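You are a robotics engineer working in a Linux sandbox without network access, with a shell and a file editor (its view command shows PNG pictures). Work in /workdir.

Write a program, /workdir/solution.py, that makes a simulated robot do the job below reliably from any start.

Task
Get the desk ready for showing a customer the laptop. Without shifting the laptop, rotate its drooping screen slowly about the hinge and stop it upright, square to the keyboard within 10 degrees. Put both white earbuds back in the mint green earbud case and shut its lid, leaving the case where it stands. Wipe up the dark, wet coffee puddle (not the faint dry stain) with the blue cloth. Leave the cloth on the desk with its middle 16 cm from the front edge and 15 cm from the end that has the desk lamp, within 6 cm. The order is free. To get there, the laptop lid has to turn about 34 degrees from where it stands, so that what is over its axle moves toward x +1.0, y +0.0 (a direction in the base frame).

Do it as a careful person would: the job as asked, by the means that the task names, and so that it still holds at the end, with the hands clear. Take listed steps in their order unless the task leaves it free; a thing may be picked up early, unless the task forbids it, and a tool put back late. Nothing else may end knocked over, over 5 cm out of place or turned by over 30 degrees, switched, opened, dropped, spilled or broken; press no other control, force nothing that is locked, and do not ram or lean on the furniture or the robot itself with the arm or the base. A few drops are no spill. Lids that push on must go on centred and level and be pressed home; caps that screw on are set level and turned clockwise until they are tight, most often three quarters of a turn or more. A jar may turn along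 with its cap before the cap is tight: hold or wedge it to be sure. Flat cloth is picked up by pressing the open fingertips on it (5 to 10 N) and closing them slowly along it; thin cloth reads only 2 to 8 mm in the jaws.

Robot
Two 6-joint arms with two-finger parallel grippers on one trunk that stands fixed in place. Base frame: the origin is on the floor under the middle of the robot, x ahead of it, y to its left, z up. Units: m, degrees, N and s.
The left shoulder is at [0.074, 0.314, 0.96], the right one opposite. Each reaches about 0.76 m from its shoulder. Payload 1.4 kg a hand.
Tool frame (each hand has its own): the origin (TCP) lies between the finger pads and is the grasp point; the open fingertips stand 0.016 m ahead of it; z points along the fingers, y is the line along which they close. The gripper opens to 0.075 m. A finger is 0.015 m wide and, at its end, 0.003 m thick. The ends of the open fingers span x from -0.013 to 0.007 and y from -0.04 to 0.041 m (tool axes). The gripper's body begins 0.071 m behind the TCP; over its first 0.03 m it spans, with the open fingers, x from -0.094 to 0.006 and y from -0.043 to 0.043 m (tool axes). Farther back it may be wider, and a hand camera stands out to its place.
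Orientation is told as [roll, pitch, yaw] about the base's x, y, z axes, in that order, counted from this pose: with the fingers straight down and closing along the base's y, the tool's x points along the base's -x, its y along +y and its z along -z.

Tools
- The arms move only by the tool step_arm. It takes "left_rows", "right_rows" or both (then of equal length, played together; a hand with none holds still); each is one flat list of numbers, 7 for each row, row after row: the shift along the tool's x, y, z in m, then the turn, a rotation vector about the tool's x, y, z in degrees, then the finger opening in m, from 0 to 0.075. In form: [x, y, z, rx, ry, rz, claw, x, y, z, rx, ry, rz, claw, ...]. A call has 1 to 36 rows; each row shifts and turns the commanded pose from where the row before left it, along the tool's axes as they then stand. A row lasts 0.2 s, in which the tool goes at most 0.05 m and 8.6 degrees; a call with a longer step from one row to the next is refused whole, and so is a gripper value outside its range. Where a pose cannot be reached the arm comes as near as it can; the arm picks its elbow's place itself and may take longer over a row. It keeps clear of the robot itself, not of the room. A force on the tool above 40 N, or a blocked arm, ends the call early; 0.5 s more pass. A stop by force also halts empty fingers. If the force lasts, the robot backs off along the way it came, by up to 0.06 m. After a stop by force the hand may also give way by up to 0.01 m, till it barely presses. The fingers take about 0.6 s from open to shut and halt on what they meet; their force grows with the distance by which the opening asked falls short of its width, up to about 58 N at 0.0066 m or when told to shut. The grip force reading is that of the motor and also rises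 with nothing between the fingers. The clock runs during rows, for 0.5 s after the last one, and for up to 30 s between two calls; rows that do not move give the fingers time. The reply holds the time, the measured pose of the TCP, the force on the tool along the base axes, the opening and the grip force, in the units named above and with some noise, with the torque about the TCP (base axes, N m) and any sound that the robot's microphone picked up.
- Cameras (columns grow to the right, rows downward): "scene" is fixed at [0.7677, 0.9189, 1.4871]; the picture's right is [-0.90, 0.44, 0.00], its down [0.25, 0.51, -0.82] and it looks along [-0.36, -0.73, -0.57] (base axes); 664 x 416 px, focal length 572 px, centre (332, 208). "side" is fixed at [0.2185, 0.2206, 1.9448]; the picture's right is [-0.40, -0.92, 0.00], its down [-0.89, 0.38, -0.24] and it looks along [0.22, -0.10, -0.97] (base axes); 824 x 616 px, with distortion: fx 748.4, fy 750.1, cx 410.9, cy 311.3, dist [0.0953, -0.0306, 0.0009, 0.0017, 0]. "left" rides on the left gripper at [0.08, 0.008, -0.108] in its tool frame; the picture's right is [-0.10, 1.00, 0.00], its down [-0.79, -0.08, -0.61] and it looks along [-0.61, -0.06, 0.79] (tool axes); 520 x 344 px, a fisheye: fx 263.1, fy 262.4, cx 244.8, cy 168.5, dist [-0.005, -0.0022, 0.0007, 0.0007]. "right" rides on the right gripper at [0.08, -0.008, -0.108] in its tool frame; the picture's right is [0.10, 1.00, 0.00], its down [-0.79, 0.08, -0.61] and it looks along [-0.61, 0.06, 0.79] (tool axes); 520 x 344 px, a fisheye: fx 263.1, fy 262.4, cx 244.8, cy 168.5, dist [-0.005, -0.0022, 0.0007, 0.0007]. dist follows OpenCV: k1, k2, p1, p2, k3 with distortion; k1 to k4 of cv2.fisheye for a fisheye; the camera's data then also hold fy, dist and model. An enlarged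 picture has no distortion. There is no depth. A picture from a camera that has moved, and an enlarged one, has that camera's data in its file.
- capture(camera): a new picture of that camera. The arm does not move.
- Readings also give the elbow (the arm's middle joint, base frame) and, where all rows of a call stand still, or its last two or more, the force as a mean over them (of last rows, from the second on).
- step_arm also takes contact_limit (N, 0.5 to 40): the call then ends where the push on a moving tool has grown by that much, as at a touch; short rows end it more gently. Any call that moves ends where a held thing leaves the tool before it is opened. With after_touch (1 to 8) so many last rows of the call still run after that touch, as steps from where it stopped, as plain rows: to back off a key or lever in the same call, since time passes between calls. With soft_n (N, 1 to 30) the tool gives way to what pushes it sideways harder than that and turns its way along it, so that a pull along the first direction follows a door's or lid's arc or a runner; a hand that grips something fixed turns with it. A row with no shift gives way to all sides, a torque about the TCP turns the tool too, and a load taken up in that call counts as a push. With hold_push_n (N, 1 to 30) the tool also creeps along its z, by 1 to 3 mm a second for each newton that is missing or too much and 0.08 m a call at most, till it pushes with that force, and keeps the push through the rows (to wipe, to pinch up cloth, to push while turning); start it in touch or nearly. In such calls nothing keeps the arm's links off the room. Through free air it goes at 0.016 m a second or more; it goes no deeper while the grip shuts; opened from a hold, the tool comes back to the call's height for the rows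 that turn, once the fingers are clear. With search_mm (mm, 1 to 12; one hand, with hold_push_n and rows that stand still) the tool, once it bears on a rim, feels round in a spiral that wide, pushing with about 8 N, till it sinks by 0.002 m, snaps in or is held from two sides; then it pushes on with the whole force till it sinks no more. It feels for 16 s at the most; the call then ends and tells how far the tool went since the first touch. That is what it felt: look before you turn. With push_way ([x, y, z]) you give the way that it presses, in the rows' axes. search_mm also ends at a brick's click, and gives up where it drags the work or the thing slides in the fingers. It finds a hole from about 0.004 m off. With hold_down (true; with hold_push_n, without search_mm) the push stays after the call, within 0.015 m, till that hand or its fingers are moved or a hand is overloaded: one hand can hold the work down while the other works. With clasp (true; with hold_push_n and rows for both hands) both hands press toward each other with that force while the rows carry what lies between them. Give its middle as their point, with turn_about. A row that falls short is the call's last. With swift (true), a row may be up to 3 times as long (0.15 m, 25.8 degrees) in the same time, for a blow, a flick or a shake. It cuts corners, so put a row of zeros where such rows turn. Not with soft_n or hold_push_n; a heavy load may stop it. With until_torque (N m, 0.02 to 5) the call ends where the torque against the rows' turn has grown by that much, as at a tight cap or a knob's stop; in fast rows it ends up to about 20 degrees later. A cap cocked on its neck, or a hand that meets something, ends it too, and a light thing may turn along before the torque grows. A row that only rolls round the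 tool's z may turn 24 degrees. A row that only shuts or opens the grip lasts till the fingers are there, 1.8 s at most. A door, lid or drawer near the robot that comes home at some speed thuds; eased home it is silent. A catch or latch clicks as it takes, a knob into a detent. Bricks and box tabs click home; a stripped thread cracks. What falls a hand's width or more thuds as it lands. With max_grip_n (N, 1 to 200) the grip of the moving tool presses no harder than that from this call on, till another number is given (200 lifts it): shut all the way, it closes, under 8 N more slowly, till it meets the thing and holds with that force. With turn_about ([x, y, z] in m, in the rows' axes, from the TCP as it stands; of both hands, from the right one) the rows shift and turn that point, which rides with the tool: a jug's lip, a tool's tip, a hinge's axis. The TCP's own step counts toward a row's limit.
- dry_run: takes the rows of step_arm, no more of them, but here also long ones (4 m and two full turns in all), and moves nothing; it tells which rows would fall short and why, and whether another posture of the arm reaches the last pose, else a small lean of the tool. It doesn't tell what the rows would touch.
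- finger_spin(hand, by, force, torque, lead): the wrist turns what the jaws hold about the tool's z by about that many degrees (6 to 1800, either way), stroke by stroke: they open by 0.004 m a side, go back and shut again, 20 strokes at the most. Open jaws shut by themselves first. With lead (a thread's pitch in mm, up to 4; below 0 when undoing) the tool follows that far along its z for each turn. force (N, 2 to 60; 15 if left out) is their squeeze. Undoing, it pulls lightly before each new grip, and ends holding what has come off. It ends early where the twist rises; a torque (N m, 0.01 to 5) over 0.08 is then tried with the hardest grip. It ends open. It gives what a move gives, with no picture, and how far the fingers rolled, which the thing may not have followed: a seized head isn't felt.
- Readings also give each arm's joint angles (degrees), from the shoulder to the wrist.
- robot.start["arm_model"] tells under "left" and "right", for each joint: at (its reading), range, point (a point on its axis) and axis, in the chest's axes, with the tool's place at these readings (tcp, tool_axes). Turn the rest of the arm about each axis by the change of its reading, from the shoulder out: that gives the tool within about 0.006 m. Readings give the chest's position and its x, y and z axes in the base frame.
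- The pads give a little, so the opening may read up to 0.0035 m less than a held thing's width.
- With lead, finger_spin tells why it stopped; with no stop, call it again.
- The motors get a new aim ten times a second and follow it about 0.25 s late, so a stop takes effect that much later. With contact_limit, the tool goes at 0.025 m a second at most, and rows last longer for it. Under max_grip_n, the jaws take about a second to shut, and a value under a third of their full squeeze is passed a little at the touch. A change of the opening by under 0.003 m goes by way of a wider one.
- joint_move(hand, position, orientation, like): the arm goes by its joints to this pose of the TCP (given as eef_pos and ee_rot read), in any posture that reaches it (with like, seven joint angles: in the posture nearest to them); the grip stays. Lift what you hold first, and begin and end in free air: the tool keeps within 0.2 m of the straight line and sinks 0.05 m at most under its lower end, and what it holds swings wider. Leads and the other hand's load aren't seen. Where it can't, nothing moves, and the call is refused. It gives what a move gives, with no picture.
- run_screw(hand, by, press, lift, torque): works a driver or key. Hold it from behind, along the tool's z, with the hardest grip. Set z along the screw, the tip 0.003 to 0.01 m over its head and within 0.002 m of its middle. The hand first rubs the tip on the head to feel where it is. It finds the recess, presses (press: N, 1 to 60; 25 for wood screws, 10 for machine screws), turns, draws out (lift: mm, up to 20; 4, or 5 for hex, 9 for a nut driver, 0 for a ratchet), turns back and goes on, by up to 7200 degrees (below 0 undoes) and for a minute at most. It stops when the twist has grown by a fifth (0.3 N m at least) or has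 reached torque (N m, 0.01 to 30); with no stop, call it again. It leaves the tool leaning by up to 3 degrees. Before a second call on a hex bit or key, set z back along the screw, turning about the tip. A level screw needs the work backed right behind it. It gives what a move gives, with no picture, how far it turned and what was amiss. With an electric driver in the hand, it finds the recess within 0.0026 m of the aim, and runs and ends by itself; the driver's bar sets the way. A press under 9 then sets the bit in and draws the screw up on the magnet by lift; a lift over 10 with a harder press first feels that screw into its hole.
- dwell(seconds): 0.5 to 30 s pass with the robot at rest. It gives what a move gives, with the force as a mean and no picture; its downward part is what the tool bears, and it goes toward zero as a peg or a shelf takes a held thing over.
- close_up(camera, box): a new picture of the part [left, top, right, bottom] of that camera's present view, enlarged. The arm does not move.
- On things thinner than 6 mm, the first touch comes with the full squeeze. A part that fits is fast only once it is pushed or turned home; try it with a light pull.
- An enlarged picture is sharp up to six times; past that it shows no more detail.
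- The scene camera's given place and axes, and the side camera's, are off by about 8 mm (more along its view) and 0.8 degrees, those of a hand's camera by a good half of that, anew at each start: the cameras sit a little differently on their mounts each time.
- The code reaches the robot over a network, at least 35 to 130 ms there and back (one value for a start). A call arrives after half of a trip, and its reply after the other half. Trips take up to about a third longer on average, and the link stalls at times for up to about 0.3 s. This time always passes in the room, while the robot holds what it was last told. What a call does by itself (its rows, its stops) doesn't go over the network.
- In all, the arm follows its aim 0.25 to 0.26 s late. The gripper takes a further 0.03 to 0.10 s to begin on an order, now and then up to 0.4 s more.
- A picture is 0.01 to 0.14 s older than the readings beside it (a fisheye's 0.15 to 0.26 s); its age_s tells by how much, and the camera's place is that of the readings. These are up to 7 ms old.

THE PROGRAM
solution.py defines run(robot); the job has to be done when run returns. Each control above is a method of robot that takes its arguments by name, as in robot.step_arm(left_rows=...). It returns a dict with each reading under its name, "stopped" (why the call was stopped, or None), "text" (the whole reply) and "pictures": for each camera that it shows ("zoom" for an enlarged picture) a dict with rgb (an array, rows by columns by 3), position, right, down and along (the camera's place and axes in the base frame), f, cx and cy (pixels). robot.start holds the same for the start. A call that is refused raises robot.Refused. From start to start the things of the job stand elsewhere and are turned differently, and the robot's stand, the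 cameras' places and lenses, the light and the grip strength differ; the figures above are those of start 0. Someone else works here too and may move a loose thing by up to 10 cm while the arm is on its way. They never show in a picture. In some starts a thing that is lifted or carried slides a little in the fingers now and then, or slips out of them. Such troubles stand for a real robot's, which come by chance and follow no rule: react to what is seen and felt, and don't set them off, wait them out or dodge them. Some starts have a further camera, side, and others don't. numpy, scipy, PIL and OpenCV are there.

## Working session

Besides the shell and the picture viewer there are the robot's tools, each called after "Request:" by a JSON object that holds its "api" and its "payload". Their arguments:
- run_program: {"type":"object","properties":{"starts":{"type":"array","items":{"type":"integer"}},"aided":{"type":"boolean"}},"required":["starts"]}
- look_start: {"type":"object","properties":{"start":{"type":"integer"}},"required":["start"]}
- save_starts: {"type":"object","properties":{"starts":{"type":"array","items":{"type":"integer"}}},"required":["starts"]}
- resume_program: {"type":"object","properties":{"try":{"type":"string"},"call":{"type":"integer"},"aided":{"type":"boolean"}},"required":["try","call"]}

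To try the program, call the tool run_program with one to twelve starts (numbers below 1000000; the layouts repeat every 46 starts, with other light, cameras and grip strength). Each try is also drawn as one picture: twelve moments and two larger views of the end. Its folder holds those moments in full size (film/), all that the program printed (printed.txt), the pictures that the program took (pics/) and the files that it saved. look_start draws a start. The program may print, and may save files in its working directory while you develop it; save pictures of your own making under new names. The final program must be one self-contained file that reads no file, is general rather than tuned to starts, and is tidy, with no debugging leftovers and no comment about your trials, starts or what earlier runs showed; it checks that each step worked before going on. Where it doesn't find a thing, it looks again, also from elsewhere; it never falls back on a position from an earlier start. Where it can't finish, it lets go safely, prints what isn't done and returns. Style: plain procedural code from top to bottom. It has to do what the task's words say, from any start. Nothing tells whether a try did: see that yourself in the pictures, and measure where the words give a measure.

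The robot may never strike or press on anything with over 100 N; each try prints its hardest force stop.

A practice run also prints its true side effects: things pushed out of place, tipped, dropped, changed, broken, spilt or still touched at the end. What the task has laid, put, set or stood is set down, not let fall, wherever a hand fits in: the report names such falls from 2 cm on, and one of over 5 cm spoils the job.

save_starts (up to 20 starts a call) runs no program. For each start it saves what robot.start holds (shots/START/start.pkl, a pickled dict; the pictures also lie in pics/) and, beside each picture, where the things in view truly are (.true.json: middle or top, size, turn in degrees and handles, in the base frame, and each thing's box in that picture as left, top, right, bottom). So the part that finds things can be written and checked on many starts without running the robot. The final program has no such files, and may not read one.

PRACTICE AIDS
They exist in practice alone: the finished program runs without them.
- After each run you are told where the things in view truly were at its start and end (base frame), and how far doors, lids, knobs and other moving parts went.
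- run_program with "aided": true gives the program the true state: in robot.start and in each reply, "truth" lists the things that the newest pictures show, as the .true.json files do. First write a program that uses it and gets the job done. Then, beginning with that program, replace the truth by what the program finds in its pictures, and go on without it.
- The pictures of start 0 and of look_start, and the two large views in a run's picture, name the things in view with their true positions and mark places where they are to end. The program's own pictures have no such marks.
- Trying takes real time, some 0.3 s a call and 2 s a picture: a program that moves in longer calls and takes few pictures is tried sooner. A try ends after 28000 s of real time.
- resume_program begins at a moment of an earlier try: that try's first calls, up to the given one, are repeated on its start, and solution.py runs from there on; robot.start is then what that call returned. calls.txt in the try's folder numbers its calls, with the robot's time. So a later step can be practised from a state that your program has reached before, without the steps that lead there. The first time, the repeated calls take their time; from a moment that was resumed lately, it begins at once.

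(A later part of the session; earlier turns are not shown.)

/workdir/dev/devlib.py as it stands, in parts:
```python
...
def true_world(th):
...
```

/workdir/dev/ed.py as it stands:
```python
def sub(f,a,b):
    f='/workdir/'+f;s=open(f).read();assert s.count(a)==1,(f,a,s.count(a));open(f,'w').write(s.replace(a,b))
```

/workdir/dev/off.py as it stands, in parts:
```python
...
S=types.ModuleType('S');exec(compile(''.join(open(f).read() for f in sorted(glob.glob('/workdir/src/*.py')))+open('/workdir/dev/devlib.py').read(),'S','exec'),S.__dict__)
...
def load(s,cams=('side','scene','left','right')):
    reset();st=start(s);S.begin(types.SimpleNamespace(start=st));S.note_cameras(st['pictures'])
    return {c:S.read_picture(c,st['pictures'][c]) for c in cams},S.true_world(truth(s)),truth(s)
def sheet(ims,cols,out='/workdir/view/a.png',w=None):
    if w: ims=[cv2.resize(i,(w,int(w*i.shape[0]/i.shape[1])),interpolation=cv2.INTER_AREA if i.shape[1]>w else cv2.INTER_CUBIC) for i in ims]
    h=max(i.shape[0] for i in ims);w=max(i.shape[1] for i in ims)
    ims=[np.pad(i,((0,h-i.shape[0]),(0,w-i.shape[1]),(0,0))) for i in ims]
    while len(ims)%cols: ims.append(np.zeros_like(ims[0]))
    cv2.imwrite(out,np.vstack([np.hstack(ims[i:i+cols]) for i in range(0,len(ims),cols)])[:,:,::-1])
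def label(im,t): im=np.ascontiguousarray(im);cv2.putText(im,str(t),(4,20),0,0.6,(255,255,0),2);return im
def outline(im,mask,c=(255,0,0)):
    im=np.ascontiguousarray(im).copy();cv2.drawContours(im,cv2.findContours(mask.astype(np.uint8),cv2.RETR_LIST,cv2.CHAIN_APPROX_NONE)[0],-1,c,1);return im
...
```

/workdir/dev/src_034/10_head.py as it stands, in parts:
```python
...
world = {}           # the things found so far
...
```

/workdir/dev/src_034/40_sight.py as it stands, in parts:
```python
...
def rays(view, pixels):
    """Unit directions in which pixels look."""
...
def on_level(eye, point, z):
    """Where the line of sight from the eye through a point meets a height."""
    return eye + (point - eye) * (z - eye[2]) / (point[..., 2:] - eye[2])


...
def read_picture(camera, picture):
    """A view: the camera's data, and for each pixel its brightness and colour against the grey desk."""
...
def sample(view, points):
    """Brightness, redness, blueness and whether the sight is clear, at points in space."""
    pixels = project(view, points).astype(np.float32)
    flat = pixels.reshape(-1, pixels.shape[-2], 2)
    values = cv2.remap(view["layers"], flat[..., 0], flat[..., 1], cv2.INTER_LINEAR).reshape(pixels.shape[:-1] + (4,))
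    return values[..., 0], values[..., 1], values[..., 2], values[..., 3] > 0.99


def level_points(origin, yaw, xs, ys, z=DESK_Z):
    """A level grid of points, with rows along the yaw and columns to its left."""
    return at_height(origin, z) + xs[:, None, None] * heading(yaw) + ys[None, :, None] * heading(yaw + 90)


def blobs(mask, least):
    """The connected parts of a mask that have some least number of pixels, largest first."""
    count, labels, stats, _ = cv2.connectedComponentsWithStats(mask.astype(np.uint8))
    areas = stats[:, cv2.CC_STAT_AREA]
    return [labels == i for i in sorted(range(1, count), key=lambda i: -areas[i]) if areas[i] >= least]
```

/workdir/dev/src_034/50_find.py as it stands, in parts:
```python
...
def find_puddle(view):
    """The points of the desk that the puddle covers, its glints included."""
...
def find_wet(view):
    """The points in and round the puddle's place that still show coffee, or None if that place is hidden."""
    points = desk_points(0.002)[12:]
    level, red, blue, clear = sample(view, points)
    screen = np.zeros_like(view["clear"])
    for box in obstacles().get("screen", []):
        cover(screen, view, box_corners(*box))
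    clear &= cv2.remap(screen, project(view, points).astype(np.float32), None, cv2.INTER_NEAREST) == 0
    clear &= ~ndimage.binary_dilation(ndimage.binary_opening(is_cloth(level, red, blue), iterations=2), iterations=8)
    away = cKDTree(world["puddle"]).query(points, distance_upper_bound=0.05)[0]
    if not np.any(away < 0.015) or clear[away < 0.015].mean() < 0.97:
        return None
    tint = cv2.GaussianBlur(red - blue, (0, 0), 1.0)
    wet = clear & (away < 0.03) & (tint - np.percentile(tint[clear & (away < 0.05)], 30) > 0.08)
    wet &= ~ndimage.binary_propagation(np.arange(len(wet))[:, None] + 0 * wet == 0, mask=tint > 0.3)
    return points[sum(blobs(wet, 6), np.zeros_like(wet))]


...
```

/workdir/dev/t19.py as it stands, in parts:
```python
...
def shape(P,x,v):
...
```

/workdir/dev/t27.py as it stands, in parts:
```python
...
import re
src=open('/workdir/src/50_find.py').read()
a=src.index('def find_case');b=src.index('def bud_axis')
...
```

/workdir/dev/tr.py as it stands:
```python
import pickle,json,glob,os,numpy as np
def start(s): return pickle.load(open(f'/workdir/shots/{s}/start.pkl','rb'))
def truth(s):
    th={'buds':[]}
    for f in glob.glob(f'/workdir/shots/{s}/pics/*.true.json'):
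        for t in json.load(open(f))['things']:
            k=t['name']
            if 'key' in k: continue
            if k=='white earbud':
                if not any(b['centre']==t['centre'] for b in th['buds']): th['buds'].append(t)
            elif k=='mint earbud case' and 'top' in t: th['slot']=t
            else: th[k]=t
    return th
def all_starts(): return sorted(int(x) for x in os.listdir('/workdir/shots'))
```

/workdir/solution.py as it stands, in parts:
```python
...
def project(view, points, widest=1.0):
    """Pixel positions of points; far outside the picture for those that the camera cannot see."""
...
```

```bash
cd /workdir/dev; cat > wetz.py <<'E'
from off import *
import json
def zview(f):
    j=json.load(open(f[:-3]+'json'));pic={k:(np.array(v) if isinstance(v,list) else v) for k,v in j.items()}
    pic['rgb']=cv2.imread(f)[:,:,::-1].copy()
    keep=S.own_parts;S.own_parts=lambda v:np.zeros(v['rgb'].shape[:2],np.uint8)
    v=S.read_picture('side',pic);S.own_parts=keep
    return v
def fixed_zooms(d):
    return [f for f in sorted(glob.glob(d+'/pics/*_zoom.png')) if json.load(open(f[:-3]+'json'))['position'][2]>1.25]
if __name__=='__main__':
  for r in sys.argv[1:]:
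    for d in sorted(glob.glob(f'/workdir/runs/{r}_start*')):
        print(d.split('/')[-1],[(f.split('/')[-1][:3],round(json.load(open(f[:-3]+'json'))['position'][2],2)) for f in fixed_zooms(d)])
E
python3 wetz.py 030 034 035 038; cat ../runs/038_start18406/pics/240_zoom.json; python3 - <<'E'
from wetz import *
v=zview('/workdir/runs/038_start18406/pics/240_zoom.png')
L=v['layers'];y,x=187,296
a=v['rgb'][y-60:y+60,x-60:x+60]
t=np.uint8(np.clip((L[...,1]-L[...,2])*600+100,0,255))[y-60:y+60,x-60:x+60]
l=np.uint8(np.clip(L[...,0]*128,0,255))[y-60:y+60,x-60:x+60]
sheet([a,np.dstack([t]*3),np.dstack([l]*3)],3,w=480)
E
```

```text
030_start4601 [('163', 1.94), ('188', 1.94), ('202', 1.94)]
030_start4604 [('161', 1.98), ('187', 1.98), ('198', 1.98), ('212', 1.98)]
030_start4613 [('158', 1.98), ('184', 1.98), ('197', 1.98)]
030_start4614 [('154', 1.96), ('181', 1.96), ('193', 1.96), ('207', 1.96)]
030_start4619 [('160', 1.99), ('187', 1.99), ('201', 1.99)]
030_start4622 [('174', 1.97), ('188', 1.97)]
030_start4623 [('152', 1.96), ('179', 1.96), ('194', 1.96)]
030_start4624 [('170', 1.9), ('182', 1.9), ('196', 1.9)]
030_start4626 [('163', 1.96), ('188', 1.96), ('201', 1.96)]
030_start4628 [('163', 1.97), ('178', 1.97)]
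030_start4630 [('169', 1.95), ('195', 1.95), ('209', 1.95)]
030_start4631 [('164', 1.97), ('177', 1.97), ('188', 1.97)]
034_start9206 [('152', 1.92), ('179', 1.92), ('191', 1.92), ('205', 1.92), ('217', 1.92)]
034_start9208 [('191', 1.92), ('217', 1.92), ('230', 1.92)]
034_start9209 [('158', 1.94), ('182', 1.94), ('197', 1.94)]
034_start9210 [('182', 1.9), ('195', 1.9)]
034_start9211 [('180', 1.96), ('207', 1.96), ('221', 1.96), ('233', 1.96)]
034_start9221 [('178', 1.95), ('203', 1.95), ('216', 1.95)]
034_start9232 [('166', 1.95), ('192', 1.95), ('205', 1.95)]
034_start9235 [('163', 1.97), ('177', 1.97)]
034_start9239 [('168', 1.97), ('178', 1.97), ('190', 1.97)]
034_start9242 [('154', 2.29), ('167', 2.29)]
034_start9244 [('174', 1.96), ('200', 1.96), ('212', 1.96), ('224', 1.96)]
034_start9245 [('162', 1.93), ('189', 1.93), ('203', 1.93)]
035_start13805 [('170', 1.97), ('188', 1.97), ('206', 1.97), ('223', 1.97), ('240', 1.97), ('256', 1.97), ('281', 1.97), ('295', 1.97), ('320', 1.97)]
035_start13806 [('159', 1.47), ('182', 1.47), ('214', 1.47), ('225', 1.47), ('236', 1.47), ('247', 1.47), ('260', 1.47), ('290', 1.47), ('320', 1.47), ('349', 1.47)]
035_start13807 [('171', 1.88), ('185', 1.88), ('197', 1.88)]
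035_start13809 [('144', 1.96), ('171', 1.96), ('184', 1.96)]
035_start13811 [('203', 1.89), ('214', 1.89), ('228', 1.89)]
035_start13812 [('149', 1.75), ('177', 1.75), ('188', 1.75), ('202', 1.75)]
035_start13814 [('160', 1.73), ('188', 1.73), ('202', 1.73)]
035_start13818 [('169', 1.58), ('194', 1.58), ('206', 1.58), ('218', 1.58)]
035_start13820 [('161', 1.92), ('189', 1.92), ('202', 1.92)]
035_start13834 [('208', 1.78), ('226', 1.78), ('244', 1.78), ('262', 1.78), ('286', 1.78), ('299', 1.78)]
038_start18400 [('161', 1.93), ('189', 1.93), ('202', 1.93)]
038_start18402 [('161', 1.94), ('190', 1.94), ('203', 1.94)]
038_start18403 [('157', 1.99), ('185', 1.99), ('198', 1.99)]
038_start18405 [('156', 1.95), ('185', 1.95), ('199', 1.95)]
038_start18406 [('197', 1.9), ('226', 1.9), ('240', 1.9)]
038_start18407 [('175', 1.89), ('186', 1.89), ('201', 1.89)]
038_start18411 [('180', 1.95), ('208', 1.95), ('222', 1.95)]
038_start18415 [('173', 2.27), ('188', 2.27)]
038_start18417 [('168', 2.23), ('182', 2.23)]
038_start18427 [('161', 1.93), ('186', 1.93), ('198', 1.93)]
038_start18429 [('166', 1.85), ('180', 1.85)]
038_start18434 [('167', 1.94), ('194', 1.94), ('208', 1.94)]
{"position": [0.5765, 0.4614, 1.9025], "right": [-0.9097, 0.4153, 0.0], "down": [0.3861, 0.8457, -0.3685], "along": [-0.1531, -0.3353, -0.9296], "f": 3337.6, "cx": 426.0, "cy": -51.0, "age_s": 0.098}
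```

View /workdir/view/a.png

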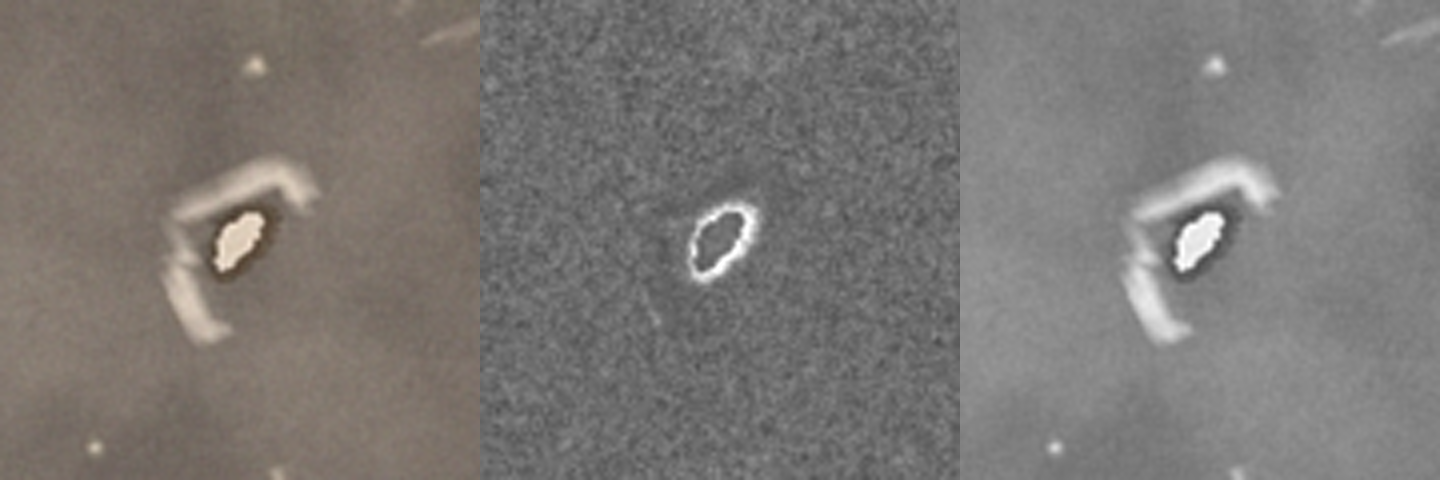

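```bash
cd /workdir/dev; cat > t_glint.py <<'E'
from wetz import *
from scipy import ndimage
ims=[]
for r in sys.argv[1:]:
  for d in sorted(glob.glob(f'/workdir/runs/{r}_start*')):
    n=int(d.split('start')[-1]);load(n%46);W=S.true_world(truth(n%46));S.world.update(desk=W['desk'])
    out=[]
    for f in fixed_zooms(d):
        v=zview(f)
        # centre of zoom on the desk
        c=S.on_level(v['position'],v['position']+S.rays(v,[np.array(v['rgb'].shape[1::-1])/2])[0],S.DESK_Z)
        sp=np.arange(-0.09,0.09,0.002);P=S.level_points(c,0,sp,sp)
        level,red,blue,clear=S.sample(v,P)
        rr=np.linalg.norm(P-c,axis=-1)
        ref=np.median(level[clear&(rr<0.08)])
        shine=cv2.GaussianBlur(level,(0,0),1.0)/ref
        tint=cv2.GaussianBlur(red-blue,(0,0),1.0);tint-=np.percentile(tint[clear],30)
        m=(rr<0.05)&clear
        out.append('%s wet%4d mx%.2f n1.25=%3d'%(f.split('/')[-1][:3],((tint>0.08)&m).sum(),shine[m].max(),sum([b.sum() for b in S.blobs(m&(shine>1.25),1)[:1]])))
    print(n,' | '.join(out[:4]))
E
python3 t_glint.py 030 034 035 038
```

```text
4601 163 wet1564 mx1.59 n1.25= 15 | 188 wet   0 mx1.09 n1.25=  0 | 202 wet   0 mx1.14 n1.25=  0
4604 161 wet1572 mx1.16 n1.25=  0 | 187 wet   0 mx1.10 n1.25=  0 | 198 wet   0 mx1.12 n1.25=  0 | 212 wet   0 mx1.13 n1.25=  0
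4613 158 wet1535 mx1.83 n1.25= 58 | 184 wet   0 mx1.09 n1.25=  0 | 197 wet   0 mx1.12 n1.25=  0
4614 154 wet1576 mx1.55 n1.25= 13 | 181 wet  22 mx1.11 n1.25=  0 | 193 wet   0 mx1.15 n1.25=  0 | 207 wet   0 mx1.15 n1.25=  0
4619 160 wet1562 mx1.78 n1.25=  6 | 187 wet   0 mx1.10 n1.25=  0 | 201 wet   0 mx1.15 n1.25=  0
4622 174 wet   0 mx1.10 n1.25=  0 | 188 wet   0 mx1.13 n1.25=  0
4623 152 wet1575 mx1.48 n1.25=  4 | 179 wet   0 mx1.10 n1.25=  0 | 194 wet   0 mx1.10 n1.25=  0
4624 170 wet   7 mx1.14 n1.25=  0 | 182 wet   0 mx1.10 n1.25=  0 | 196 wet   0 mx1.10 n1.25=  0
4626 163 wet1576 mx1.88 n1.25= 46 | 188 wet   0 mx1.12 n1.25=  0 | 201 wet   0 mx1.12 n1.25=  0
4628 163 wet   0 mx1.13 n1.25=  0 | 178 wet   0 mx1.13 n1.25=  0
4630 169 wet1565 mx1.32 n1.25=  4 | 195 wet   0 mx1.10 n1.25=  0 | 209 wet   0 mx1.13 n1.25=  0
4631 164 wet   0 mx1.14 n1.25=  0 | 177 wet   0 mx1.13 n1.25=  0 | 188 wet   0 mx1.13 n1.25=  0
9206 152 wet1582 mx1.59 n1.25= 17 | 179 wet  15 mx1.12 n1.25=  0 | 191 wet   0 mx1.12 n1.25=  0 | 205 wet   0 mx1.13 n1.25=  0
9208 191 wet1330 mx1.77 n1.25=280 | 217 wet   0 mx1.18 n1.25=  0 | 230 wet   0 mx1.11 n1.25=  0
9209 158 wet1531 mx1.49 n1.25= 21 | 182 wet   0 mx1.09 n1.25=  0 | 197 wet   0 mx1.12 n1.25=  0
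9210 182 wet   0 mx1.11 n1.25=  0 | 195 wet   0 mx1.10 n1.25=  0
9211 180 wet1539 mx1.88 n1.25= 54 | 207 wet   0 mx1.12 n1.25=  0 | 221 wet   0 mx1.12 n1.25=  0 | 233 wet   0 mx1.12 n1.25=  0
9221 178 wet1567 mx1.26 n1.25=  1 | 203 wet   0 mx1.12 n1.25=  0 | 216 wet   0 mx1.10 n1.25=  0
9232 166 wet1557 mx1.88 n1.25= 67 | 192 wet   0 mx1.14 n1.25=  0 | 205 wet   0 mx1.10 n1.25=  0
9235 163 wet   0 mx1.16 n1.25=  0 | 177 wet   0 mx1.13 n1.25=  0
9239 168 wet 148 mx1.11 n1.25=  0 | 178 wet   0 mx1.10 n1.25=  0 | 190 wet   0 mx1.12 n1.25=  0
9242 154 wet   0 mx1.14 n1.25=  0 | 167 wet   0 mx1.12 n1.25=  0
9244 174 wet1566 mx1.24 n1.25=  0 | 200 wet   0 mx1.08 n1.25=  0 | 212 wet   0 mx1.14 n1.25=  0 | 224 wet   0 mx1.14 n1.25=  0
9245 162 wet1581 mx1.61 n1.25= 22 | 189 wet   0 mx1.12 n1.25=  0 | 203 wet   0 mx1.11 n1.25=  0
13805 170 wet1566 mx1.22 n1.25=  0 | 188 wet1566 mx1.22 n1.25=  0 | 206 wet1568 mx1.23 n1.25=  0 | 223 wet1569 mx1.22 n1.25=  0
13806 159 wet1038 mx1.20 n1.25=  0 | 182 wet1040 mx1.20 n1.25=  0 | 214 wet   0 mx1.18 n1.25=  0 | 225 wet   0 mx1.18 n1.25=  0
13807 171 wet   0 mx1.13 n1.25=  0 | 185 wet   0 mx1.13 n1.25=  0 | 197 wet   0 mx1.13 n1.25=  0
13809 144 wet1543 mx1.88 n1.25= 55 | 171 wet   0 mx1.12 n1.25=  0 | 184 wet   0 mx1.12 n1.25=  0
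13811 203 wet 113 mx1.14 n1.25=  0 | 214 wet   0 mx1.13 n1.25=  0 | 228 wet   0 mx1.13 n1.25=  0
13812 149 wet1447 mx2.09 n1.25=124 | 177 wet  20 mx1.98 n1.25= 29 | 188 wet   0 mx1.14 n1.25=  0 | 202 wet   0 mx1.13 n1.25=  0
13814 160 wet1409 mx1.94 n1.25=308 | 188 wet   0 mx1.18 n1.25=  0 | 202 wet   0 mx1.14 n1.25=  0
13818 169 wet1584 mx1.92 n1.25= 14 | 194 wet   0 mx1.09 n1.25=  0 | 206 wet   0 mx1.09 n1.25=  0 | 218 wet   0 mx1.09 n1.25=  0
13820 161 wet1533 mx1.79 n1.25= 88 | 189 wet   0 mx1.12 n1.25=  0 | 202 wet   0 mx1.12 n1.25=  0
13834 208 wet 549 mx1.87 n1.25=487 | 226 wet 550 mx1.88 n1.25=487 | 244 wet 548 mx1.87 n1.25=487 | 262 wet 547 mx1.88 n1.25=487
18400 161 wet1522 mx1.89 n1.25= 75 | 189 wet   0 mx1.10 n1.25=  0 | 202 wet   0 mx1.11 n1.25=  0
18402 161 wet1589 mx1.25 n1.25=  1 | 190 wet   0 mx1.11 n1.25=  0 | 203 wet   0 mx1.13 n1.25=  0
18403 157 wet1579 mx1.79 n1.25= 41 | 185 wet   0 mx1.09 n1.25=  0 | 198 wet   0 mx1.11 n1.25=  0
18405 156 wet1551 mx1.83 n1.25= 60 | 185 wet   0 mx1.10 n1.25=  0 | 199 wet   0 mx1.12 n1.25=  0
18406 197 wet1060 mx1.82 n1.25=466 | 226 wet   0 mx1.15 n1.25=  0 | 240 wet   0 mx1.11 n1.25=  0
18407 175 wet   0 mx1.10 n1.25=  0 | 186 wet   0 mx1.10 n1.25=  0 | 201 wet   0 mx1.09 n1.25=  0
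18411 180 wet1544 mx1.87 n1.25= 75 | 208 wet   0 mx1.13 n1.25=  0 | 222 wet   0 mx1.12 n1.25=  0
18415 173 wet   0 mx1.15 n1.25=  0 | 188 wet   0 mx1.12 n1.25=  0
18417 168 wet   0 mx1.10 n1.25=  0 | 182 wet   0 mx1.10 n1.25=  0
18427 161 wet1576 mx1.82 n1.25= 41 | 186 wet   0 mx1.12 n1.25=  0 | 198 wet   0 mx1.14 n1.25=  0
18429 166 wet   0 mx1.10 n1.25=  0 | 180 wet   0 mx1.12 n1.25=  0
18434 167 wet1578 mx1.59 n1.25= 20 | 194 wet   0 mx1.09 n1.25=  0 | 208 wet   0 mx1.10 n1.25=  0
```

```bash
cd /workdir; cat src/70_buds.py
```

```text
# ---------------------------------------------------------------- the earbuds and their case

BEFORE_LID = np.array([-0.018, 0.0, 0.028])  # in the case's axes: where a first look is safe from the open lid
LID_SWEEP = np.array([(TUB_TO_HINGE + behind_hinge, 0.0, height) for behind_hinge, height in (
    (0.015, 0.075), (0.045, 0.064), (0.045, 0.028), (0.025, 0.032), (0.012, 0.038), (0.0, 0.041), (-0.012, 0.04),
    (-0.024, 0.034), (-0.031, 0.022), (-0.034, 0.01))])


def realign(known, seen):
    """Take over a closer look at a thing. Unless it has been moved, its neighbours were off by as much."""
    offset = (seen["at"] - known["at"]) * [1, 1, 0]
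    stayed = np.linalg.norm(offset) < 0.04 and abs(wrap(seen["yaw"] - known["yaw"])) < 20
    for thing in [world["case"]] + world["buds"]:
        thing["at"] = thing["at"] + stayed * offset
    known.update(seen)
    return stayed


def rough_case(view):
    """The case as well as a view tells it: its pose, or else only its place."""
    case, place = find_case(view, angles=(LID_OPEN, 0)), find_mint(view)
    if case is None and place is not None:
        return dict(at=place, yaw=0.0, angle=LID_OPEN)
    return case


def see_case(robot, hand, angles=(LID_OPEN,)):
    """Measure the case through a hand's camera. Returns the view if the case is still about where it was."""
    known = world["case"]
    view = close_up(robot, hand, known["at"] + 0.012 * UP, 0.07)
    case = view and find_case(view, known, angles)
    if not case:
        shift(robot, hand, 0.03 * UP)
        view = capture(robot, hand)
        case = find_case(view, known, angles) or find_case(view, None, angles)
    if not case:
        raise Trouble("the case is no longer where it was")
    return view if realign(known, case) else None


def inspect_case(robot, angles=(LID_OPEN,)):
    """A view of the case from close above; it is looked for anew if it has been moved."""
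    for _ in range(4):
        place, lid_side = world["case"]["at"], heading(world["case"]["yaw"]) * (world["case"]["angle"] > 45)
        try:
            for height, hand in itertools.product((0.08, 0.14), nearest_first(place)):
                if overlook(robot, hand, place, height, lid_side):
                    view = see_case(robot, hand, angles)
                    if view:
                        return view
                    break
        except Trouble:
            world["case"] = search(robot, rough_case, "the case", place)
    raise Trouble("the case cannot be made out")


def look_into_case(robot):
    """Note where earbuds lie in the case. One that was put there and does not show is still reckoned with."""
    view, case = inspect_case(robot), world["case"]
    seen = [bud for bud in trace_buds(view, case["at"] - 0.0055 * UP, 0.019, in_case=True) if bud["edges"] > 0.78][:2]
    world["seen in case"] = len(seen)
    if len(seen) >= len(world["packed"]):
        axes = [bud_axis(bud["at"], bud["yaw"]) for bud in seen]
        world["packed"] = [(axis - case["at"]) * [1, 1, 0] @ turn(2, case["yaw"]) for axis in axes]


def grip_point(R):
    """Where, in tool axes, the head of an earbud lies between the pads when the fingertips rest on the desk."""
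    z = (BUD_Z - DESK_Z - tip_depth(R, 0.011) - 0.001 * R[..., 2, 0]) / R[..., 2, 2]
    return np.stack(np.broadcast_arrays(0.001, 0.0, z), -1)


def plan_grasp(hand, index):
    """The cost and tool axes of the best way to set the fingers astride an earbud's head, along its stem."""
    bud = world["buds"][index]
    flip, askew, tilt, lean = grid([0, 180], np.arange(-45, 46, 15), np.arange(-30, 43, 6), np.arange(-24, 25, 6))
    R = attitude(bud["yaw"] + flip + askew, tilt, lean)
    p = at_height(bud["at"], BUD_Z) - apply(R, grip_point(R))
    cost = (askew / 20) ** 2 + ((tilt - 10) / 20) ** 2 + (lean / 9) ** 2
    cost, k = best_pose(hand, np.array([p + 0.03 * UP, p]), R, cost, BUD_OPENING, ("desk", index))
    return cost, R[k]


def plan_release(hand, head, stem):
    """The best way to bring a held earbud (head and stem in tool axes) into the case, clear of any other in it:
    its cost, the tool's axes, and the earbud's axis as seen from the case."""
    case = world["case"]
    sides = np.linspace(-0.009, 0.009, 7) if world["packed"] else [-0.007, 0.007]
    swing, tilt, lean, aside = grid(np.arange(-180, 180, 15), np.arange(-24, 43, 6), np.arange(-18, 19, 6), sides)
    R = attitude(case["yaw"] + swing, tilt, lean)
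    way = apply(R, stem)
    yaw = bearing(way) - case["yaw"]
    axis = bud_axis(aside[:, None] * heading(yaw + 90) - 0.009 * heading(yaw), yaw)
    cost = (way[:, 2] / 0.3) ** 2 + ((tilt - 10) / 25) ** 2 + (lean / 12) ** 2
    cost += (swing / 130) ** 4 + (aside / 0.007) ** 2
    for other in world["packed"]:
        radii = np.array([0.006, 0.004, 0.003, 0.003, 0.003])
        gap = (np.linalg.norm(axis[:, :, None] - other, axis=-1) - radii - radii[:, None]).min((1, 2))
        cost += (np.maximum(0.005 - gap, 0) / 0.002) ** 2
    p = case["at"] + axis[:, 0] @ turn(2, case["yaw"]).T + 0.003 * UP - apply(R, head)
    points = np.array([p + 0.025 * UP, p + turn(2, case["yaw"]) @ BEFORE_LID, p])
    cost, k = best_pose(hand, points, R, cost, 0.02, ("tub",))
    return cost, R[k], axis[k]


def see_bud(robot, hand, reach):
    """Measure the first earbud from above through a hand's camera. Returns whether it still lies about as it did."""
    known = world["buds"][0]
    view = close_up(robot, hand, known["at"], reach + 0.02)
    found = trace_buds(view, known["at"], reach) if view else []
    found = [bud for bud in found if bud["edges"] > max(0.83, found[0]["edges"] - 0.12)]
    if not found:
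        raise Trouble("no earbud lies where one was seen")
    bud = min(found, key=lambda bud: apart(bud["at"], known["at"]))
    return realign(known, dict(bud, at=range_bud(view, bud, [(known["at"], UP, 0.008)])))


def see_bud_between_fingers(robot, hand):
    """Measure the first earbud once more, while the fingertips rest on the desk beside it."""
    known, (p, R) = world["buds"][0], measured(hand)
    view = close_up(robot, hand, known["at"], 0.035)
    head_level = p + (BUD_Z - DESK_Z - tip_depth(R, now[hand + "_gripper_width"])) * UP
    found = trace_buds(view, known["at"], 0.016, np.array([known["yaw"]]), dark=1.0) if view else []
    if found and found[0]["edges"] > 0.82:
        planes = [(head_level, UP, 0.0013), (known["at"], unit(known["at"] - view["position"]), 0.003)]
        known["at"] = range_bud(view, found[0], planes)


def pick_bud(robot, hand):
    """Home in on the first earbud, feel the desk beside it, and take it by its head.
    Returns its head and the way of its stem in tool axes."""
    bud = world["buds"][0]
    make_room(robot, hand)
    world["doubtful"].append(bud["at"])
    for _ in range(3):
        cost, R = plan_grasp(hand, 0)
        if not np.isfinite(cost):
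            raise Trouble("the %s hand cannot get at an earbud" % hand)
        hovers = bud["at"] - R @ grip_point(R) + np.array([[0.07], [0.055], [0.04], [0.03]]) * UP
        travel(robot, hand, hovers[np.argmax(solve_joints(hand, hovers, R)[1] > 0)], R, BUD_OPENING, room=0.04)
        if see_bud(robot, hand, 0.045):
            break
    world["doubtful"].pop()
    cost, better = plan_grasp(hand, 0)
    R = better if np.isfinite(cost) else R
    travel(robot, hand, bud["at"] + 0.028 * UP - R @ grip_point(R), R, step=0.02, room=0.015)
    if not see_bud(robot, hand, 0.025):
        raise Trouble("an earbud was moved")
    p = bud["at"] - R @ grip_point(R)
    slide(robot, hand, p + 0.016 * UP, R, step=0.006)
    for landings_left in (3, 2, 1, 0):
        p = touch_down(robot, hand, p, R, 4)
        see_bud_between_fingers(robot, hand)
        at, axes = measured(hand)
        miss = (bud["at"] - at - axes @ grip_point(axes)) * [1, 1, 0]
        across = miss @ axes[:, 1]
        if not landings_left or (abs(across) < 0.005 and np.linalg.norm(miss - across * axes[:, 1]) < 0.002):
            break
        slide(robot, hand, p + 0.008 * UP, R, step=0.006)
        p = p + 0.65 * miss
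        slide(robot, hand, p + 0.008 * UP, R, step=0.004)
    width = set_jaws(robot, hand, 0.0, rows=6, max_grip_n=14)
    at, axes = measured(hand)
    del world["buds"][0]
    holding[hand] = (p, R)
    slide(robot, hand, p + 0.026 * UP, R, step=0.006)
    if not 0.007 < min(width, now[hand + "_gripper_width"]) < 0.0145:
        raise Trouble("an earbud was not caught by its head")
    return axes.T @ (bud["at"] - at) * [1, 0, 1], unit(axes.T @ heading(bud["yaw"]) * [1, 0.3, 1])


def over_case(offset):
    """A point given in the case's axes, from the middle of its rim."""
    return world["case"]["at"] + offset @ turn(2, world["case"]["yaw"]).T


def put_in_case(robot, hand, head, stem):
    """Carry the held earbud low over the desk, home in on the case, and let go inside its rim."""
    for _ in range(3):
        cost, R, axis = plan_release(hand, head, stem)
        if not np.isfinite(cost):
            break
        spot, to_tcp = axis[0] + 0.003 * UP, -R @ head
        travel(robot, hand, over_case(spot + BEFORE_LID) + to_tcp, R, step=0.02, room=0.03)
        if not see_case(robot, hand):
            continue
        slide(robot, hand, over_case(spot + 0.025 * UP) + to_tcp, R, step=0.006)
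        if not see_case(robot, hand):
            continue
        slide(robot, hand, over_case(spot + 0.008 * UP) + to_tcp, R, step=0.004)
        settle(robot, hand)
        slide(robot, hand, over_case(spot) + to_tcp, R, step=0.003)
        settle(robot, hand)
        if now[hand + "_gripper_width"] < 0.003:
            raise Trouble("an earbud slipped out of the fingers")
        set_jaws(robot, hand, 0.018)
        del holding[hand]
        world["packed"].append(axis)
        shift(robot, hand, 0.06 * UP, step=0.008)
        return
    raise Trouble("the earbud cannot be brought into the case")


def hand_over(robot, hand, head):
    """Lay the held earbud on a free spot of the desk that both arms reach."""
    spots = desk_points(0.02).reshape(-1, 3)
    taken = np.vstack([world["puddle"][::20], world["cloth"][::20]] + [bud["at"] for bud in world["buds"]])
    room = np.linalg.norm((spots[:, None] - taken)[..., :2], axis=-1).min(1)
    inside = (spots - world["desk"]["at"]) @ heading(world["desk"]["yaw"])
    cost = np.max([np.linalg.norm((spots - SHOULDER[h])[:, :2], axis=1) for h in HANDS], 0)
    cost[(room < 0.06) | (inside < 0.05) | (np.linalg.norm(spots - world["case"]["at"], axis=1) < 0.1)] = np.inf
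    spot = spots[cost.argmin()]
    azimuth, tilt = grid(bearing(spot - SHOULDER[hand]) + np.arange(-90, 91, 10), np.arange(-10, 41, 5))
    R = attitude(azimuth, tilt)
    p = at_height(spot, BUD_Z + 0.002) - apply(R, head)
    other_way = bearing(spot - SHOULDER[HANDS[hand == "left"]])
    cost = (wrap(azimuth - other_way, 180) / 40) ** 2 + ((tilt - 15) / 20) ** 2
    cost, k = best_pose(hand, p[None], R, cost, 0.032, ("desk",))
    if not np.isfinite(cost):
        raise Trouble("the earbud cannot be passed to the other hand")
    set_down(robot, hand, p[k], R[k])


def loose_buds(view):
    """The earbuds that a view plainly shows on the desk, or None. The case is noted from the same view."""
    world["case"] = find_case(view, world["case"]) or world["case"]
    buds = []
    for bud in find_buds(view):
        plain = bud["likeness"] > 0.82 and bud["contrast"] > 0.45
        loose = apart(bud["at"], world["case"]["at"]) > 0.03
        in_reach = min(apart(bud["at"], SHOULDER[hand]) for hand in HANDS) < 0.7
        vain_looks = sum(apart(bud["at"], place) < 0.03 for place in world["doubtful"])
        if plain and loose and in_reach and vain_looks < (2 if bud["likeness"] > 0.9 else 1):
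            buds.append(bud)
    return buds[:2 - world["seen in case"]] or None


def pack_bud(robot):
    """Take the first earbud from the desk into the case, or to where the other hand can do that."""
    level = attitude(0, 10)
    grasp = {hand: plan_grasp(hand, 0)[0] for hand in HANDS}
    drop = {hand: plan_release(hand, grip_point(level), level[0])[0] for hand in HANDS}
    hand = min(HANDS, key=lambda hand: grasp[hand] + min(drop[hand], 30))
    head, stem = pick_bud(robot, hand)
    if np.isfinite(plan_release(hand, head, stem)[0]):
        put_in_case(robot, hand, head, stem)
    else:
        hand_over(robot, hand, head)


def shut_lid(robot):
    """Sweep the closed fingertips up the back of the lid, over it and down, till it clicks home."""
    case = world["case"]
    R = attitude(*grid(case["yaw"] + np.arange(0, 360, 15), np.arange(-25, 43, 5), np.arange(-25, 26, 5)))
    fingers = hand_balls(0)[0]
    from_tip = placed(fingers, -apply(R, TIP), R)
    at_lid_edge = np.abs(from_tip[..., 2] - 0.0165) < 0.0085
    overhang = ((fingers[:, 3] - from_tip @ heading(case["yaw"])) * at_lid_edge).max(-1)
    points = over_case(LID_SWEEP)[[2, 1, 0, 6, 9], None] - apply(R, TIP)
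    cost = 400 * overhang + 4 * (1 + R[:, 2, 2])
    cost, k, hand = min((*best_pose(hand, points, R, cost, 0.0, ("lid", "tub"), 0.012), hand) for hand in HANDS)
    if not np.isfinite(cost):
        raise Trouble("neither hand can get at the lid of the case")
    R = R[k]
    make_room(robot, hand)
    travel(robot, hand, over_case(LID_SWEEP[0]) - R @ TIP, R, 0.0, room=0.03)
    if not see_case(robot, hand, (0, 40, LID_OPEN)):
        return
    points = over_case(LID_SWEEP) - R @ TIP
    for p in points[1:3]:
        slide(robot, hand, p, R, step=0.008)
    settle(robot, hand)
    for p in points[3:-1]:
        slide(robot, hand, p, R, step=0.004)
    for share, newtons in ((0.25, 0), (0.4, 0), (0.55, 0), (0.7, 0), (0.85, 0), (1, 0), (1, 1), (1, 2), (1, 3)):
        slide(robot, hand, points[-2] + share * (points[-1] - points[-2]), R, step=0.002, force=-newtons * UP)
        if "click" in now["text"]:
            break
    shift(robot, hand, 0.06 * UP, step=0.008)


def pack_buds(robot):
    """Go on till the case is seen to hold both earbuds, or both were put in and none is left on the desk."""
    reason = "more tries did not help"
    look_into_case(robot)
    for _ in range(8):
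        try:
            world["buds"] = search(robot, loose_buds, "a further earbud")
        except Trouble:
            if len(world["packed"]) < 2:
                raise
            return
        try:
            pack_bud(robot)
        except Trouble as trouble:
            reason = trouble
            let_go(robot)
        look_into_case(robot)
        if world["seen in case"] == 2:
            return
    raise Trouble("%d of 2 earbuds are seen in the case: %s" % (world["seen in case"], reason))


def pack_case(robot):
    world.update(packed=[], doubtful=[], buds=[])
    find_cloth_and_puddle(robot)
    world["case"] = search(robot, rough_case, "the case")
    pack_buds(robot)
    world["buds"] = []
    for _ in range(4):
        shut_lid(robot)
        inspect_case(robot, (0, 40, LID_OPEN))
        if world["case"]["angle"] < 4:
            return
    raise Trouble("the lid of the case stands open by %.0f degrees" % world["case"]["angle"])
```

```bash
cd /workdir/dev; ls ../runs/038_start18406/pics/*.png | xargs -n1 basename | awk -F_ '$1>=120 && $1<=165' | tr '\n' ' '; python3 - <<'E'
from off import *
d='/workdir/runs/038_start18406/pics/'
fs=[f for f in sorted(glob.glob(d+'*.png')) if 124<=int(f.split('/')[-1][:3])<=162]
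ims=[label(cv2.resize(cv2.imread(f)[:,:,::-1],(390,290),interpolation=cv2.INTER_AREA),f.split('/')[-1]) for f in fs]
print(len(ims));sheet(ims[:20],4)
E
```

```text
126_zoom.png 129_side.png 131_zoom.png 134_side.png 135_scene.png 137_right.png 139_right.png 143_left.png 145_left.png 149_right.png 151_right.png 155_left.png 157_left.png 161_zoom.png 14
```

View /workdir/view/a.png

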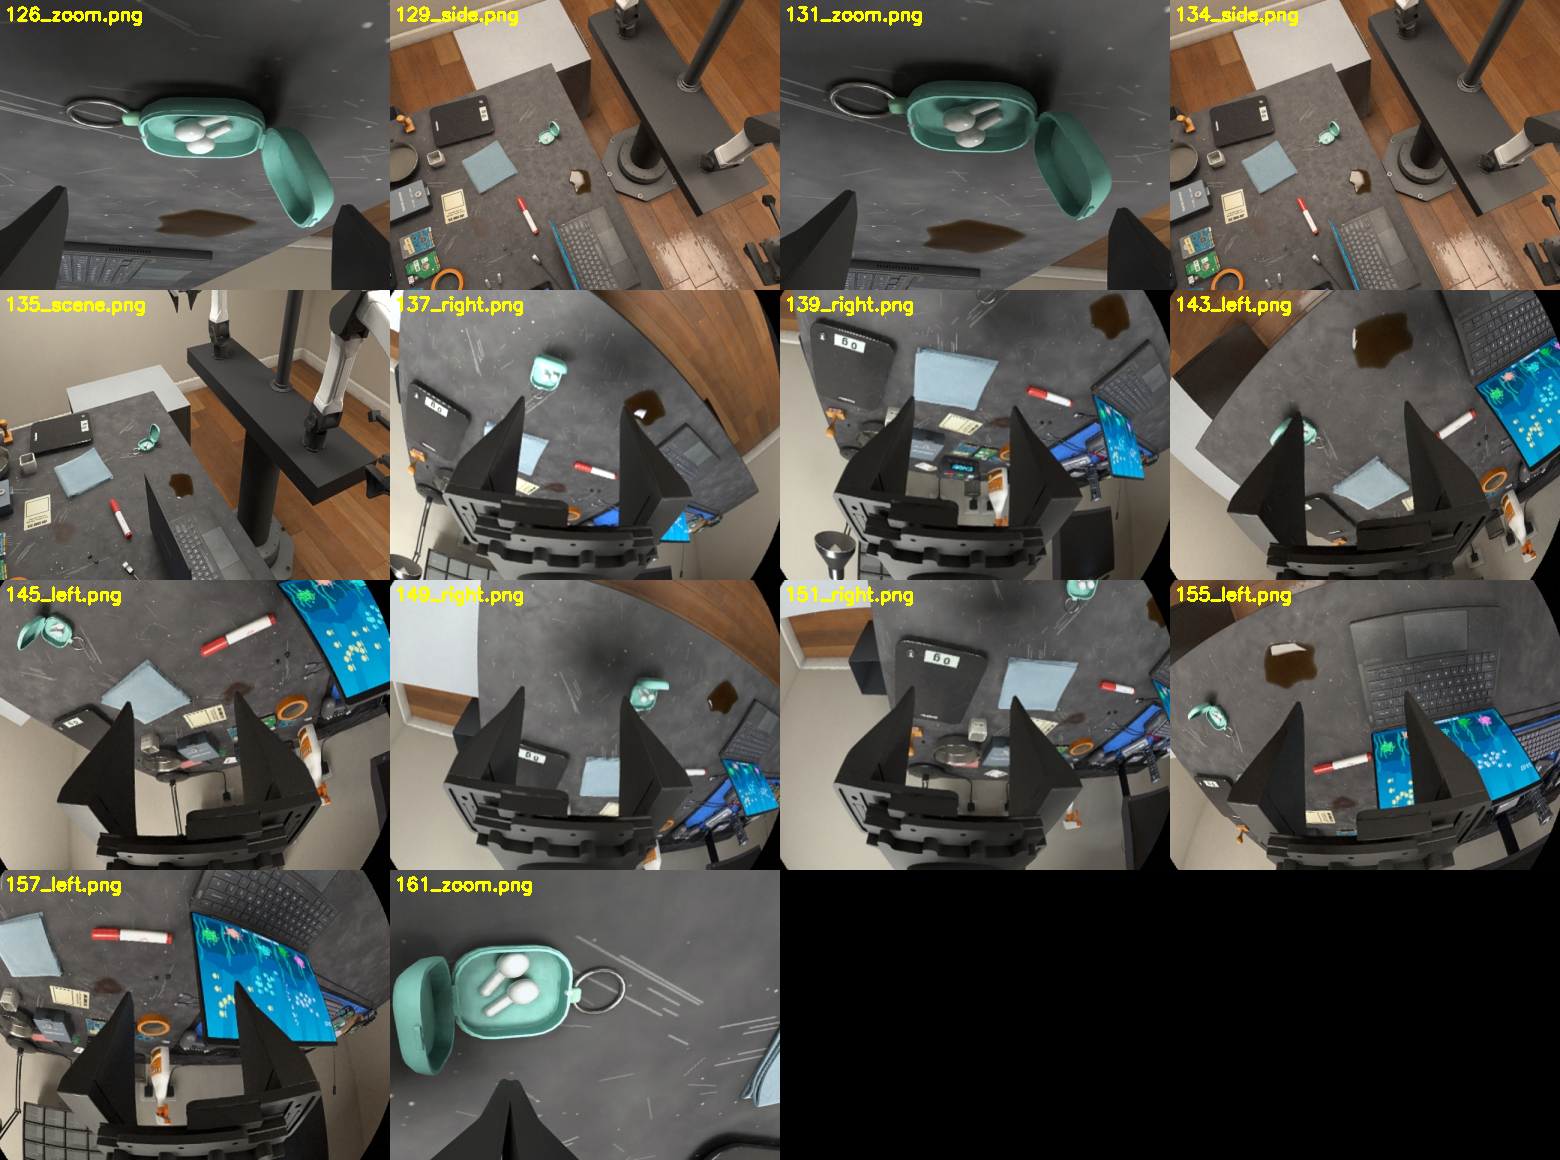

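```bash
cd /workdir/dev; cp ../solution.py final_038.py; rm -rf src_038; cp -r ../src src_038
python3 - <<'E'
from ed import sub
sub('/workdir/src/50_find.py','''    tint = cv2.GaussianBlur(red - blue, (0, 0), 1.0)
    wet = clear & (away < 0.03) & (tint - np.percentile(tint[clear & (away < 0.05)], 30) > 0.08)
''','''    tint, around = cv2.GaussianBlur(red - blue, (0, 0), 1.0), clear & (away < 0.05)
    glint = (away < 0.006) & (cv2.GaussianBlur(level, (0, 0), 1.0) > 1.25 * np.median(level[around]))
    wet = clear & (away < 0.03) & (glint | (tint - np.percentile(tint[around], 30) > 0.08))
''')
sub('/workdir/src/50_find.py','''that still show coffee, or None if that place is hidden.''','''that still show coffee or its glint; None if they are hidden.''')
E
cat > t_glint2.py <<'E'
from wetz import *
for r in sys.argv[1:]:
  for d in sorted(glob.glob(f'/workdir/runs/{r}_start*')):
    n=int(d.split('start')[-1]);load(n%46);W=S.true_world(truth(n%46));S.world.update(desk=W['desk'])
    fz=fixed_zooms(d);P=S.find_puddle(zview(fz[0]))
    if P is None:
        for f in sorted(glob.glob(d+'/pics/*_side.png')):
            P=S.find_puddle(zview(f))
            if P is not None: break
    if P is None: print(n,'no puddle');continue
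    S.world['puddle']=P
    print(n,len(P),[(lambda w:None if w is None else len(w))(S.find_wet(zview(f))) for f in fz])
E
python3 t_glint2.py 030 034 035 038
```

```text
4601 1299 [1643, 0, 0]
4604 1293 [1627, 6, 0, 0]
4613 1249 [1568, 0, 0]
4614 1280 [1604, 63, 0, 0]
4619 1295 [1630, 0, 0]
4622 1236 [0, 0]
4623 1320 [1643, 0, 0]
4624 1250 [17, 0, 0]
4626 1276 [1606, 0, 0]
4628 1256 [0, 0]
4630 1301 [1629, 0, 0]
4631 1131 [0, 0, 0]
9206 1296 [1618, 20, 0, 0, 0]
9208 1172 [1395, 0, 0]
9209 1267 [1590, 0, 0]
9210 1273 [0, 0]
9211 1241 [1582, 0, 0, 0]
9221 1304 [1624, 0, 0]
9232 1271 [1590, 0, 0]
9235 918 [0, 0]
9239 1261 [169, 0, 0]
9242 1232 [0, 0]
9244 1292 [1626, 0, 0, 0]
9245 1289 [1615, 0, 0]
13805 1290 [1613, 1610, 1611, 1612, 1613, 1611, 0, 0, 0]
13806 853 [1130, 1123, 0, 0, 0, 0, 0, 0, 0, 0]
13807 1250 [0, 0, 0]
13809 1246 [1576, 0, 0]
13811 1177 [143, 0, 0]
13812 1200 [1524, 27, 0, 0]
13814 1248 [1468, 0, 0]
13818 1356 [1657, 0, 0, 0]
13820 1175 [1589, 0, 0]
13834 1197 [957, 959, 962, 960, 0, 0]
18400 1270 [1596, 0, 0]
18402 1307 [1631, 0, 0]
18403 1257 [1604, 0, 0]
18405 1269 [1578, 0, 0]
18406 905 [1149, 0, 0]
18407 1251 [12, 0, 0]
18411 1210 [1574, 0, 0]
18415 1228 [0, 0]
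18417 1260 [0, 0]
18427 1231 [1627, 0, 0]
18429 1217 [0, 0]
18434 1311 [1628, 0, 0]Traceback (most recent call last):
  File "<stdin>", line 2, in <module>
  File "/workdir/dev/ed.py", line 2, in sub
    f='/workdir/'+f;s=open(f).read();assert s.count(a)==1,(f,a,s.count(a));open(f,'w').write(s.replace(a,b))
                      ~~~~^^^
FileNotFoundError: [Errno 2] No such file or directory: '/workdir//workdir/src/50_find.py'
```

```bash
cd /workdir/dev; cat > t_pud.py <<'E'
from wetz import *
ims=[]
for r,n in (('038',18406),('034',9235),('035',13806),('035',13834),('030',4631),('034',9208)):
    d=f'/workdir/runs/{r}_start{n}';load(n%46);W=S.true_world(truth(n%46));S.world.update(desk=W['desk'])
    fz=fixed_zooms(d)
    for f in [fz[0]]+sorted(glob.glob(d+'/pics/*_side.png'))+sorted(glob.glob(d+'/pics/*_scene.png')):
        v=zview(f);P=S.find_puddle(v)
        if P is not None: break
    sp=np.arange(-0.08,0.08,0.0005);G=S.level_points(P.mean(0),0,sp,sp)
    px=S.project(v,G).astype(np.float32);im=cv2.remap(v['rgb'],px[...,0],px[...,1],cv2.INTER_LINEAR)
    m=S.cKDTree(P).query(G)[0]<0.0015
    ims.append(label(outline(im,m),f'{n} {f.split("/")[-1]} {len(P)}'))
sheet(ims,3,w=420)
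E
python3 t_pud.py; grep -n "def search" -A32 ../solution.py; grep -n "def find_cloth_and_puddle" -B30 -A8 ../solution.py
```

```text
1093:def search(robot, finder, what, near=None):
1094-    for view in look_round(robot, near):
1095-        found = finder(view)
1096-        if found is not None:
1097-            return found
1098-    raise Trouble(what + " is not to be seen")
1099-
1100-
1101-def locate_cloth(robot, near=None):
1102-    """Note where the cloth lies, and return how far that is to be trusted: the more of its rim was in sight the
1103-    better, and a fixed camera more than a hand's. The more views it takes, the less has to do."""
1104-    most = 0
1105-    for further, view in enumerate(look_round(robot, near), 1 - len(fixed_cameras())):
1106-        cloth, share = find_cloth(view)
1107-        trust = share * (0.75 if view["camera"] in HANDS else 1)
1108-        if trust > most:
1109-            most, world["cloth"] = trust, cloth
1110-        if most > (0.97 if further < 0 else 0.72 - 0.05 * further):
1111-            return most
1112-    raise Trouble("the cloth is not to be seen")
1113-
1114-
1115-def find_cloth_and_puddle(robot):
1116-    world["puddle"] = search(robot, find_puddle, "the puddle")
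1117-    locate_cloth(robot)
1118-
1119-
1120-# ---------------------------------------------------------------- the laptop
1121-
1122-LID_LEVER = 0.163
1123-
1124-
1125-def look_at_laptop(robot):
1085-    places = [on_desk(x, y) for y in (0.3, 0.46, 0.14, 0.62) for x in (0.08, 0.28)]
1086-    for place in places if near is None else [near] + sorted(places, key=lambda place: apart(place, near)):
1087-        for hand in nearest_first(place):
1088-            if hand not in holding and overlook(robot, hand, place, 0.2):
1089-                yield capture(robot, hand)
1090-                break
1091-
1092-
1093-def search(robot, finder, what, near=None):
1094-    for view in look_round(robot, near):
1095-        found = finder(view)
1096-        if found is not None:
1097-            return found
1098-    raise Trouble(what + " is not to be seen")
1099-
1100-
1101-def locate_cloth(robot, near=None):
1102-    """Note where the cloth lies, and return how far that is to be trusted: the more of its rim was in sight the
1103-    better, and a fixed camera more than a hand's. The more views it takes, the less has to do."""
1104-    most = 0
1105-    for further, view in enumerate(look_round(robot, near), 1 - len(fixed_cameras())):
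1106-        cloth, share = find_cloth(view)
1107-        trust = share * (0.75 if view["camera"] in HANDS else 1)
1108-        if trust > most:
1109-            most, world["cloth"] = trust, cloth
1110-        if most > (0.97 if further < 0 else 0.72 - 0.05 * further):
1111-            return most
1112-    raise Trouble("the cloth is not to be seen")
1113-
1114-
1115:def find_cloth_and_puddle(robot):
1116-    world["puddle"] = search(robot, find_puddle, "the puddle")
1117-    locate_cloth(robot)
1118-
1119-
1120-# ---------------------------------------------------------------- the laptop
1121-
1122-LID_LEVER = 0.163
1123-
```

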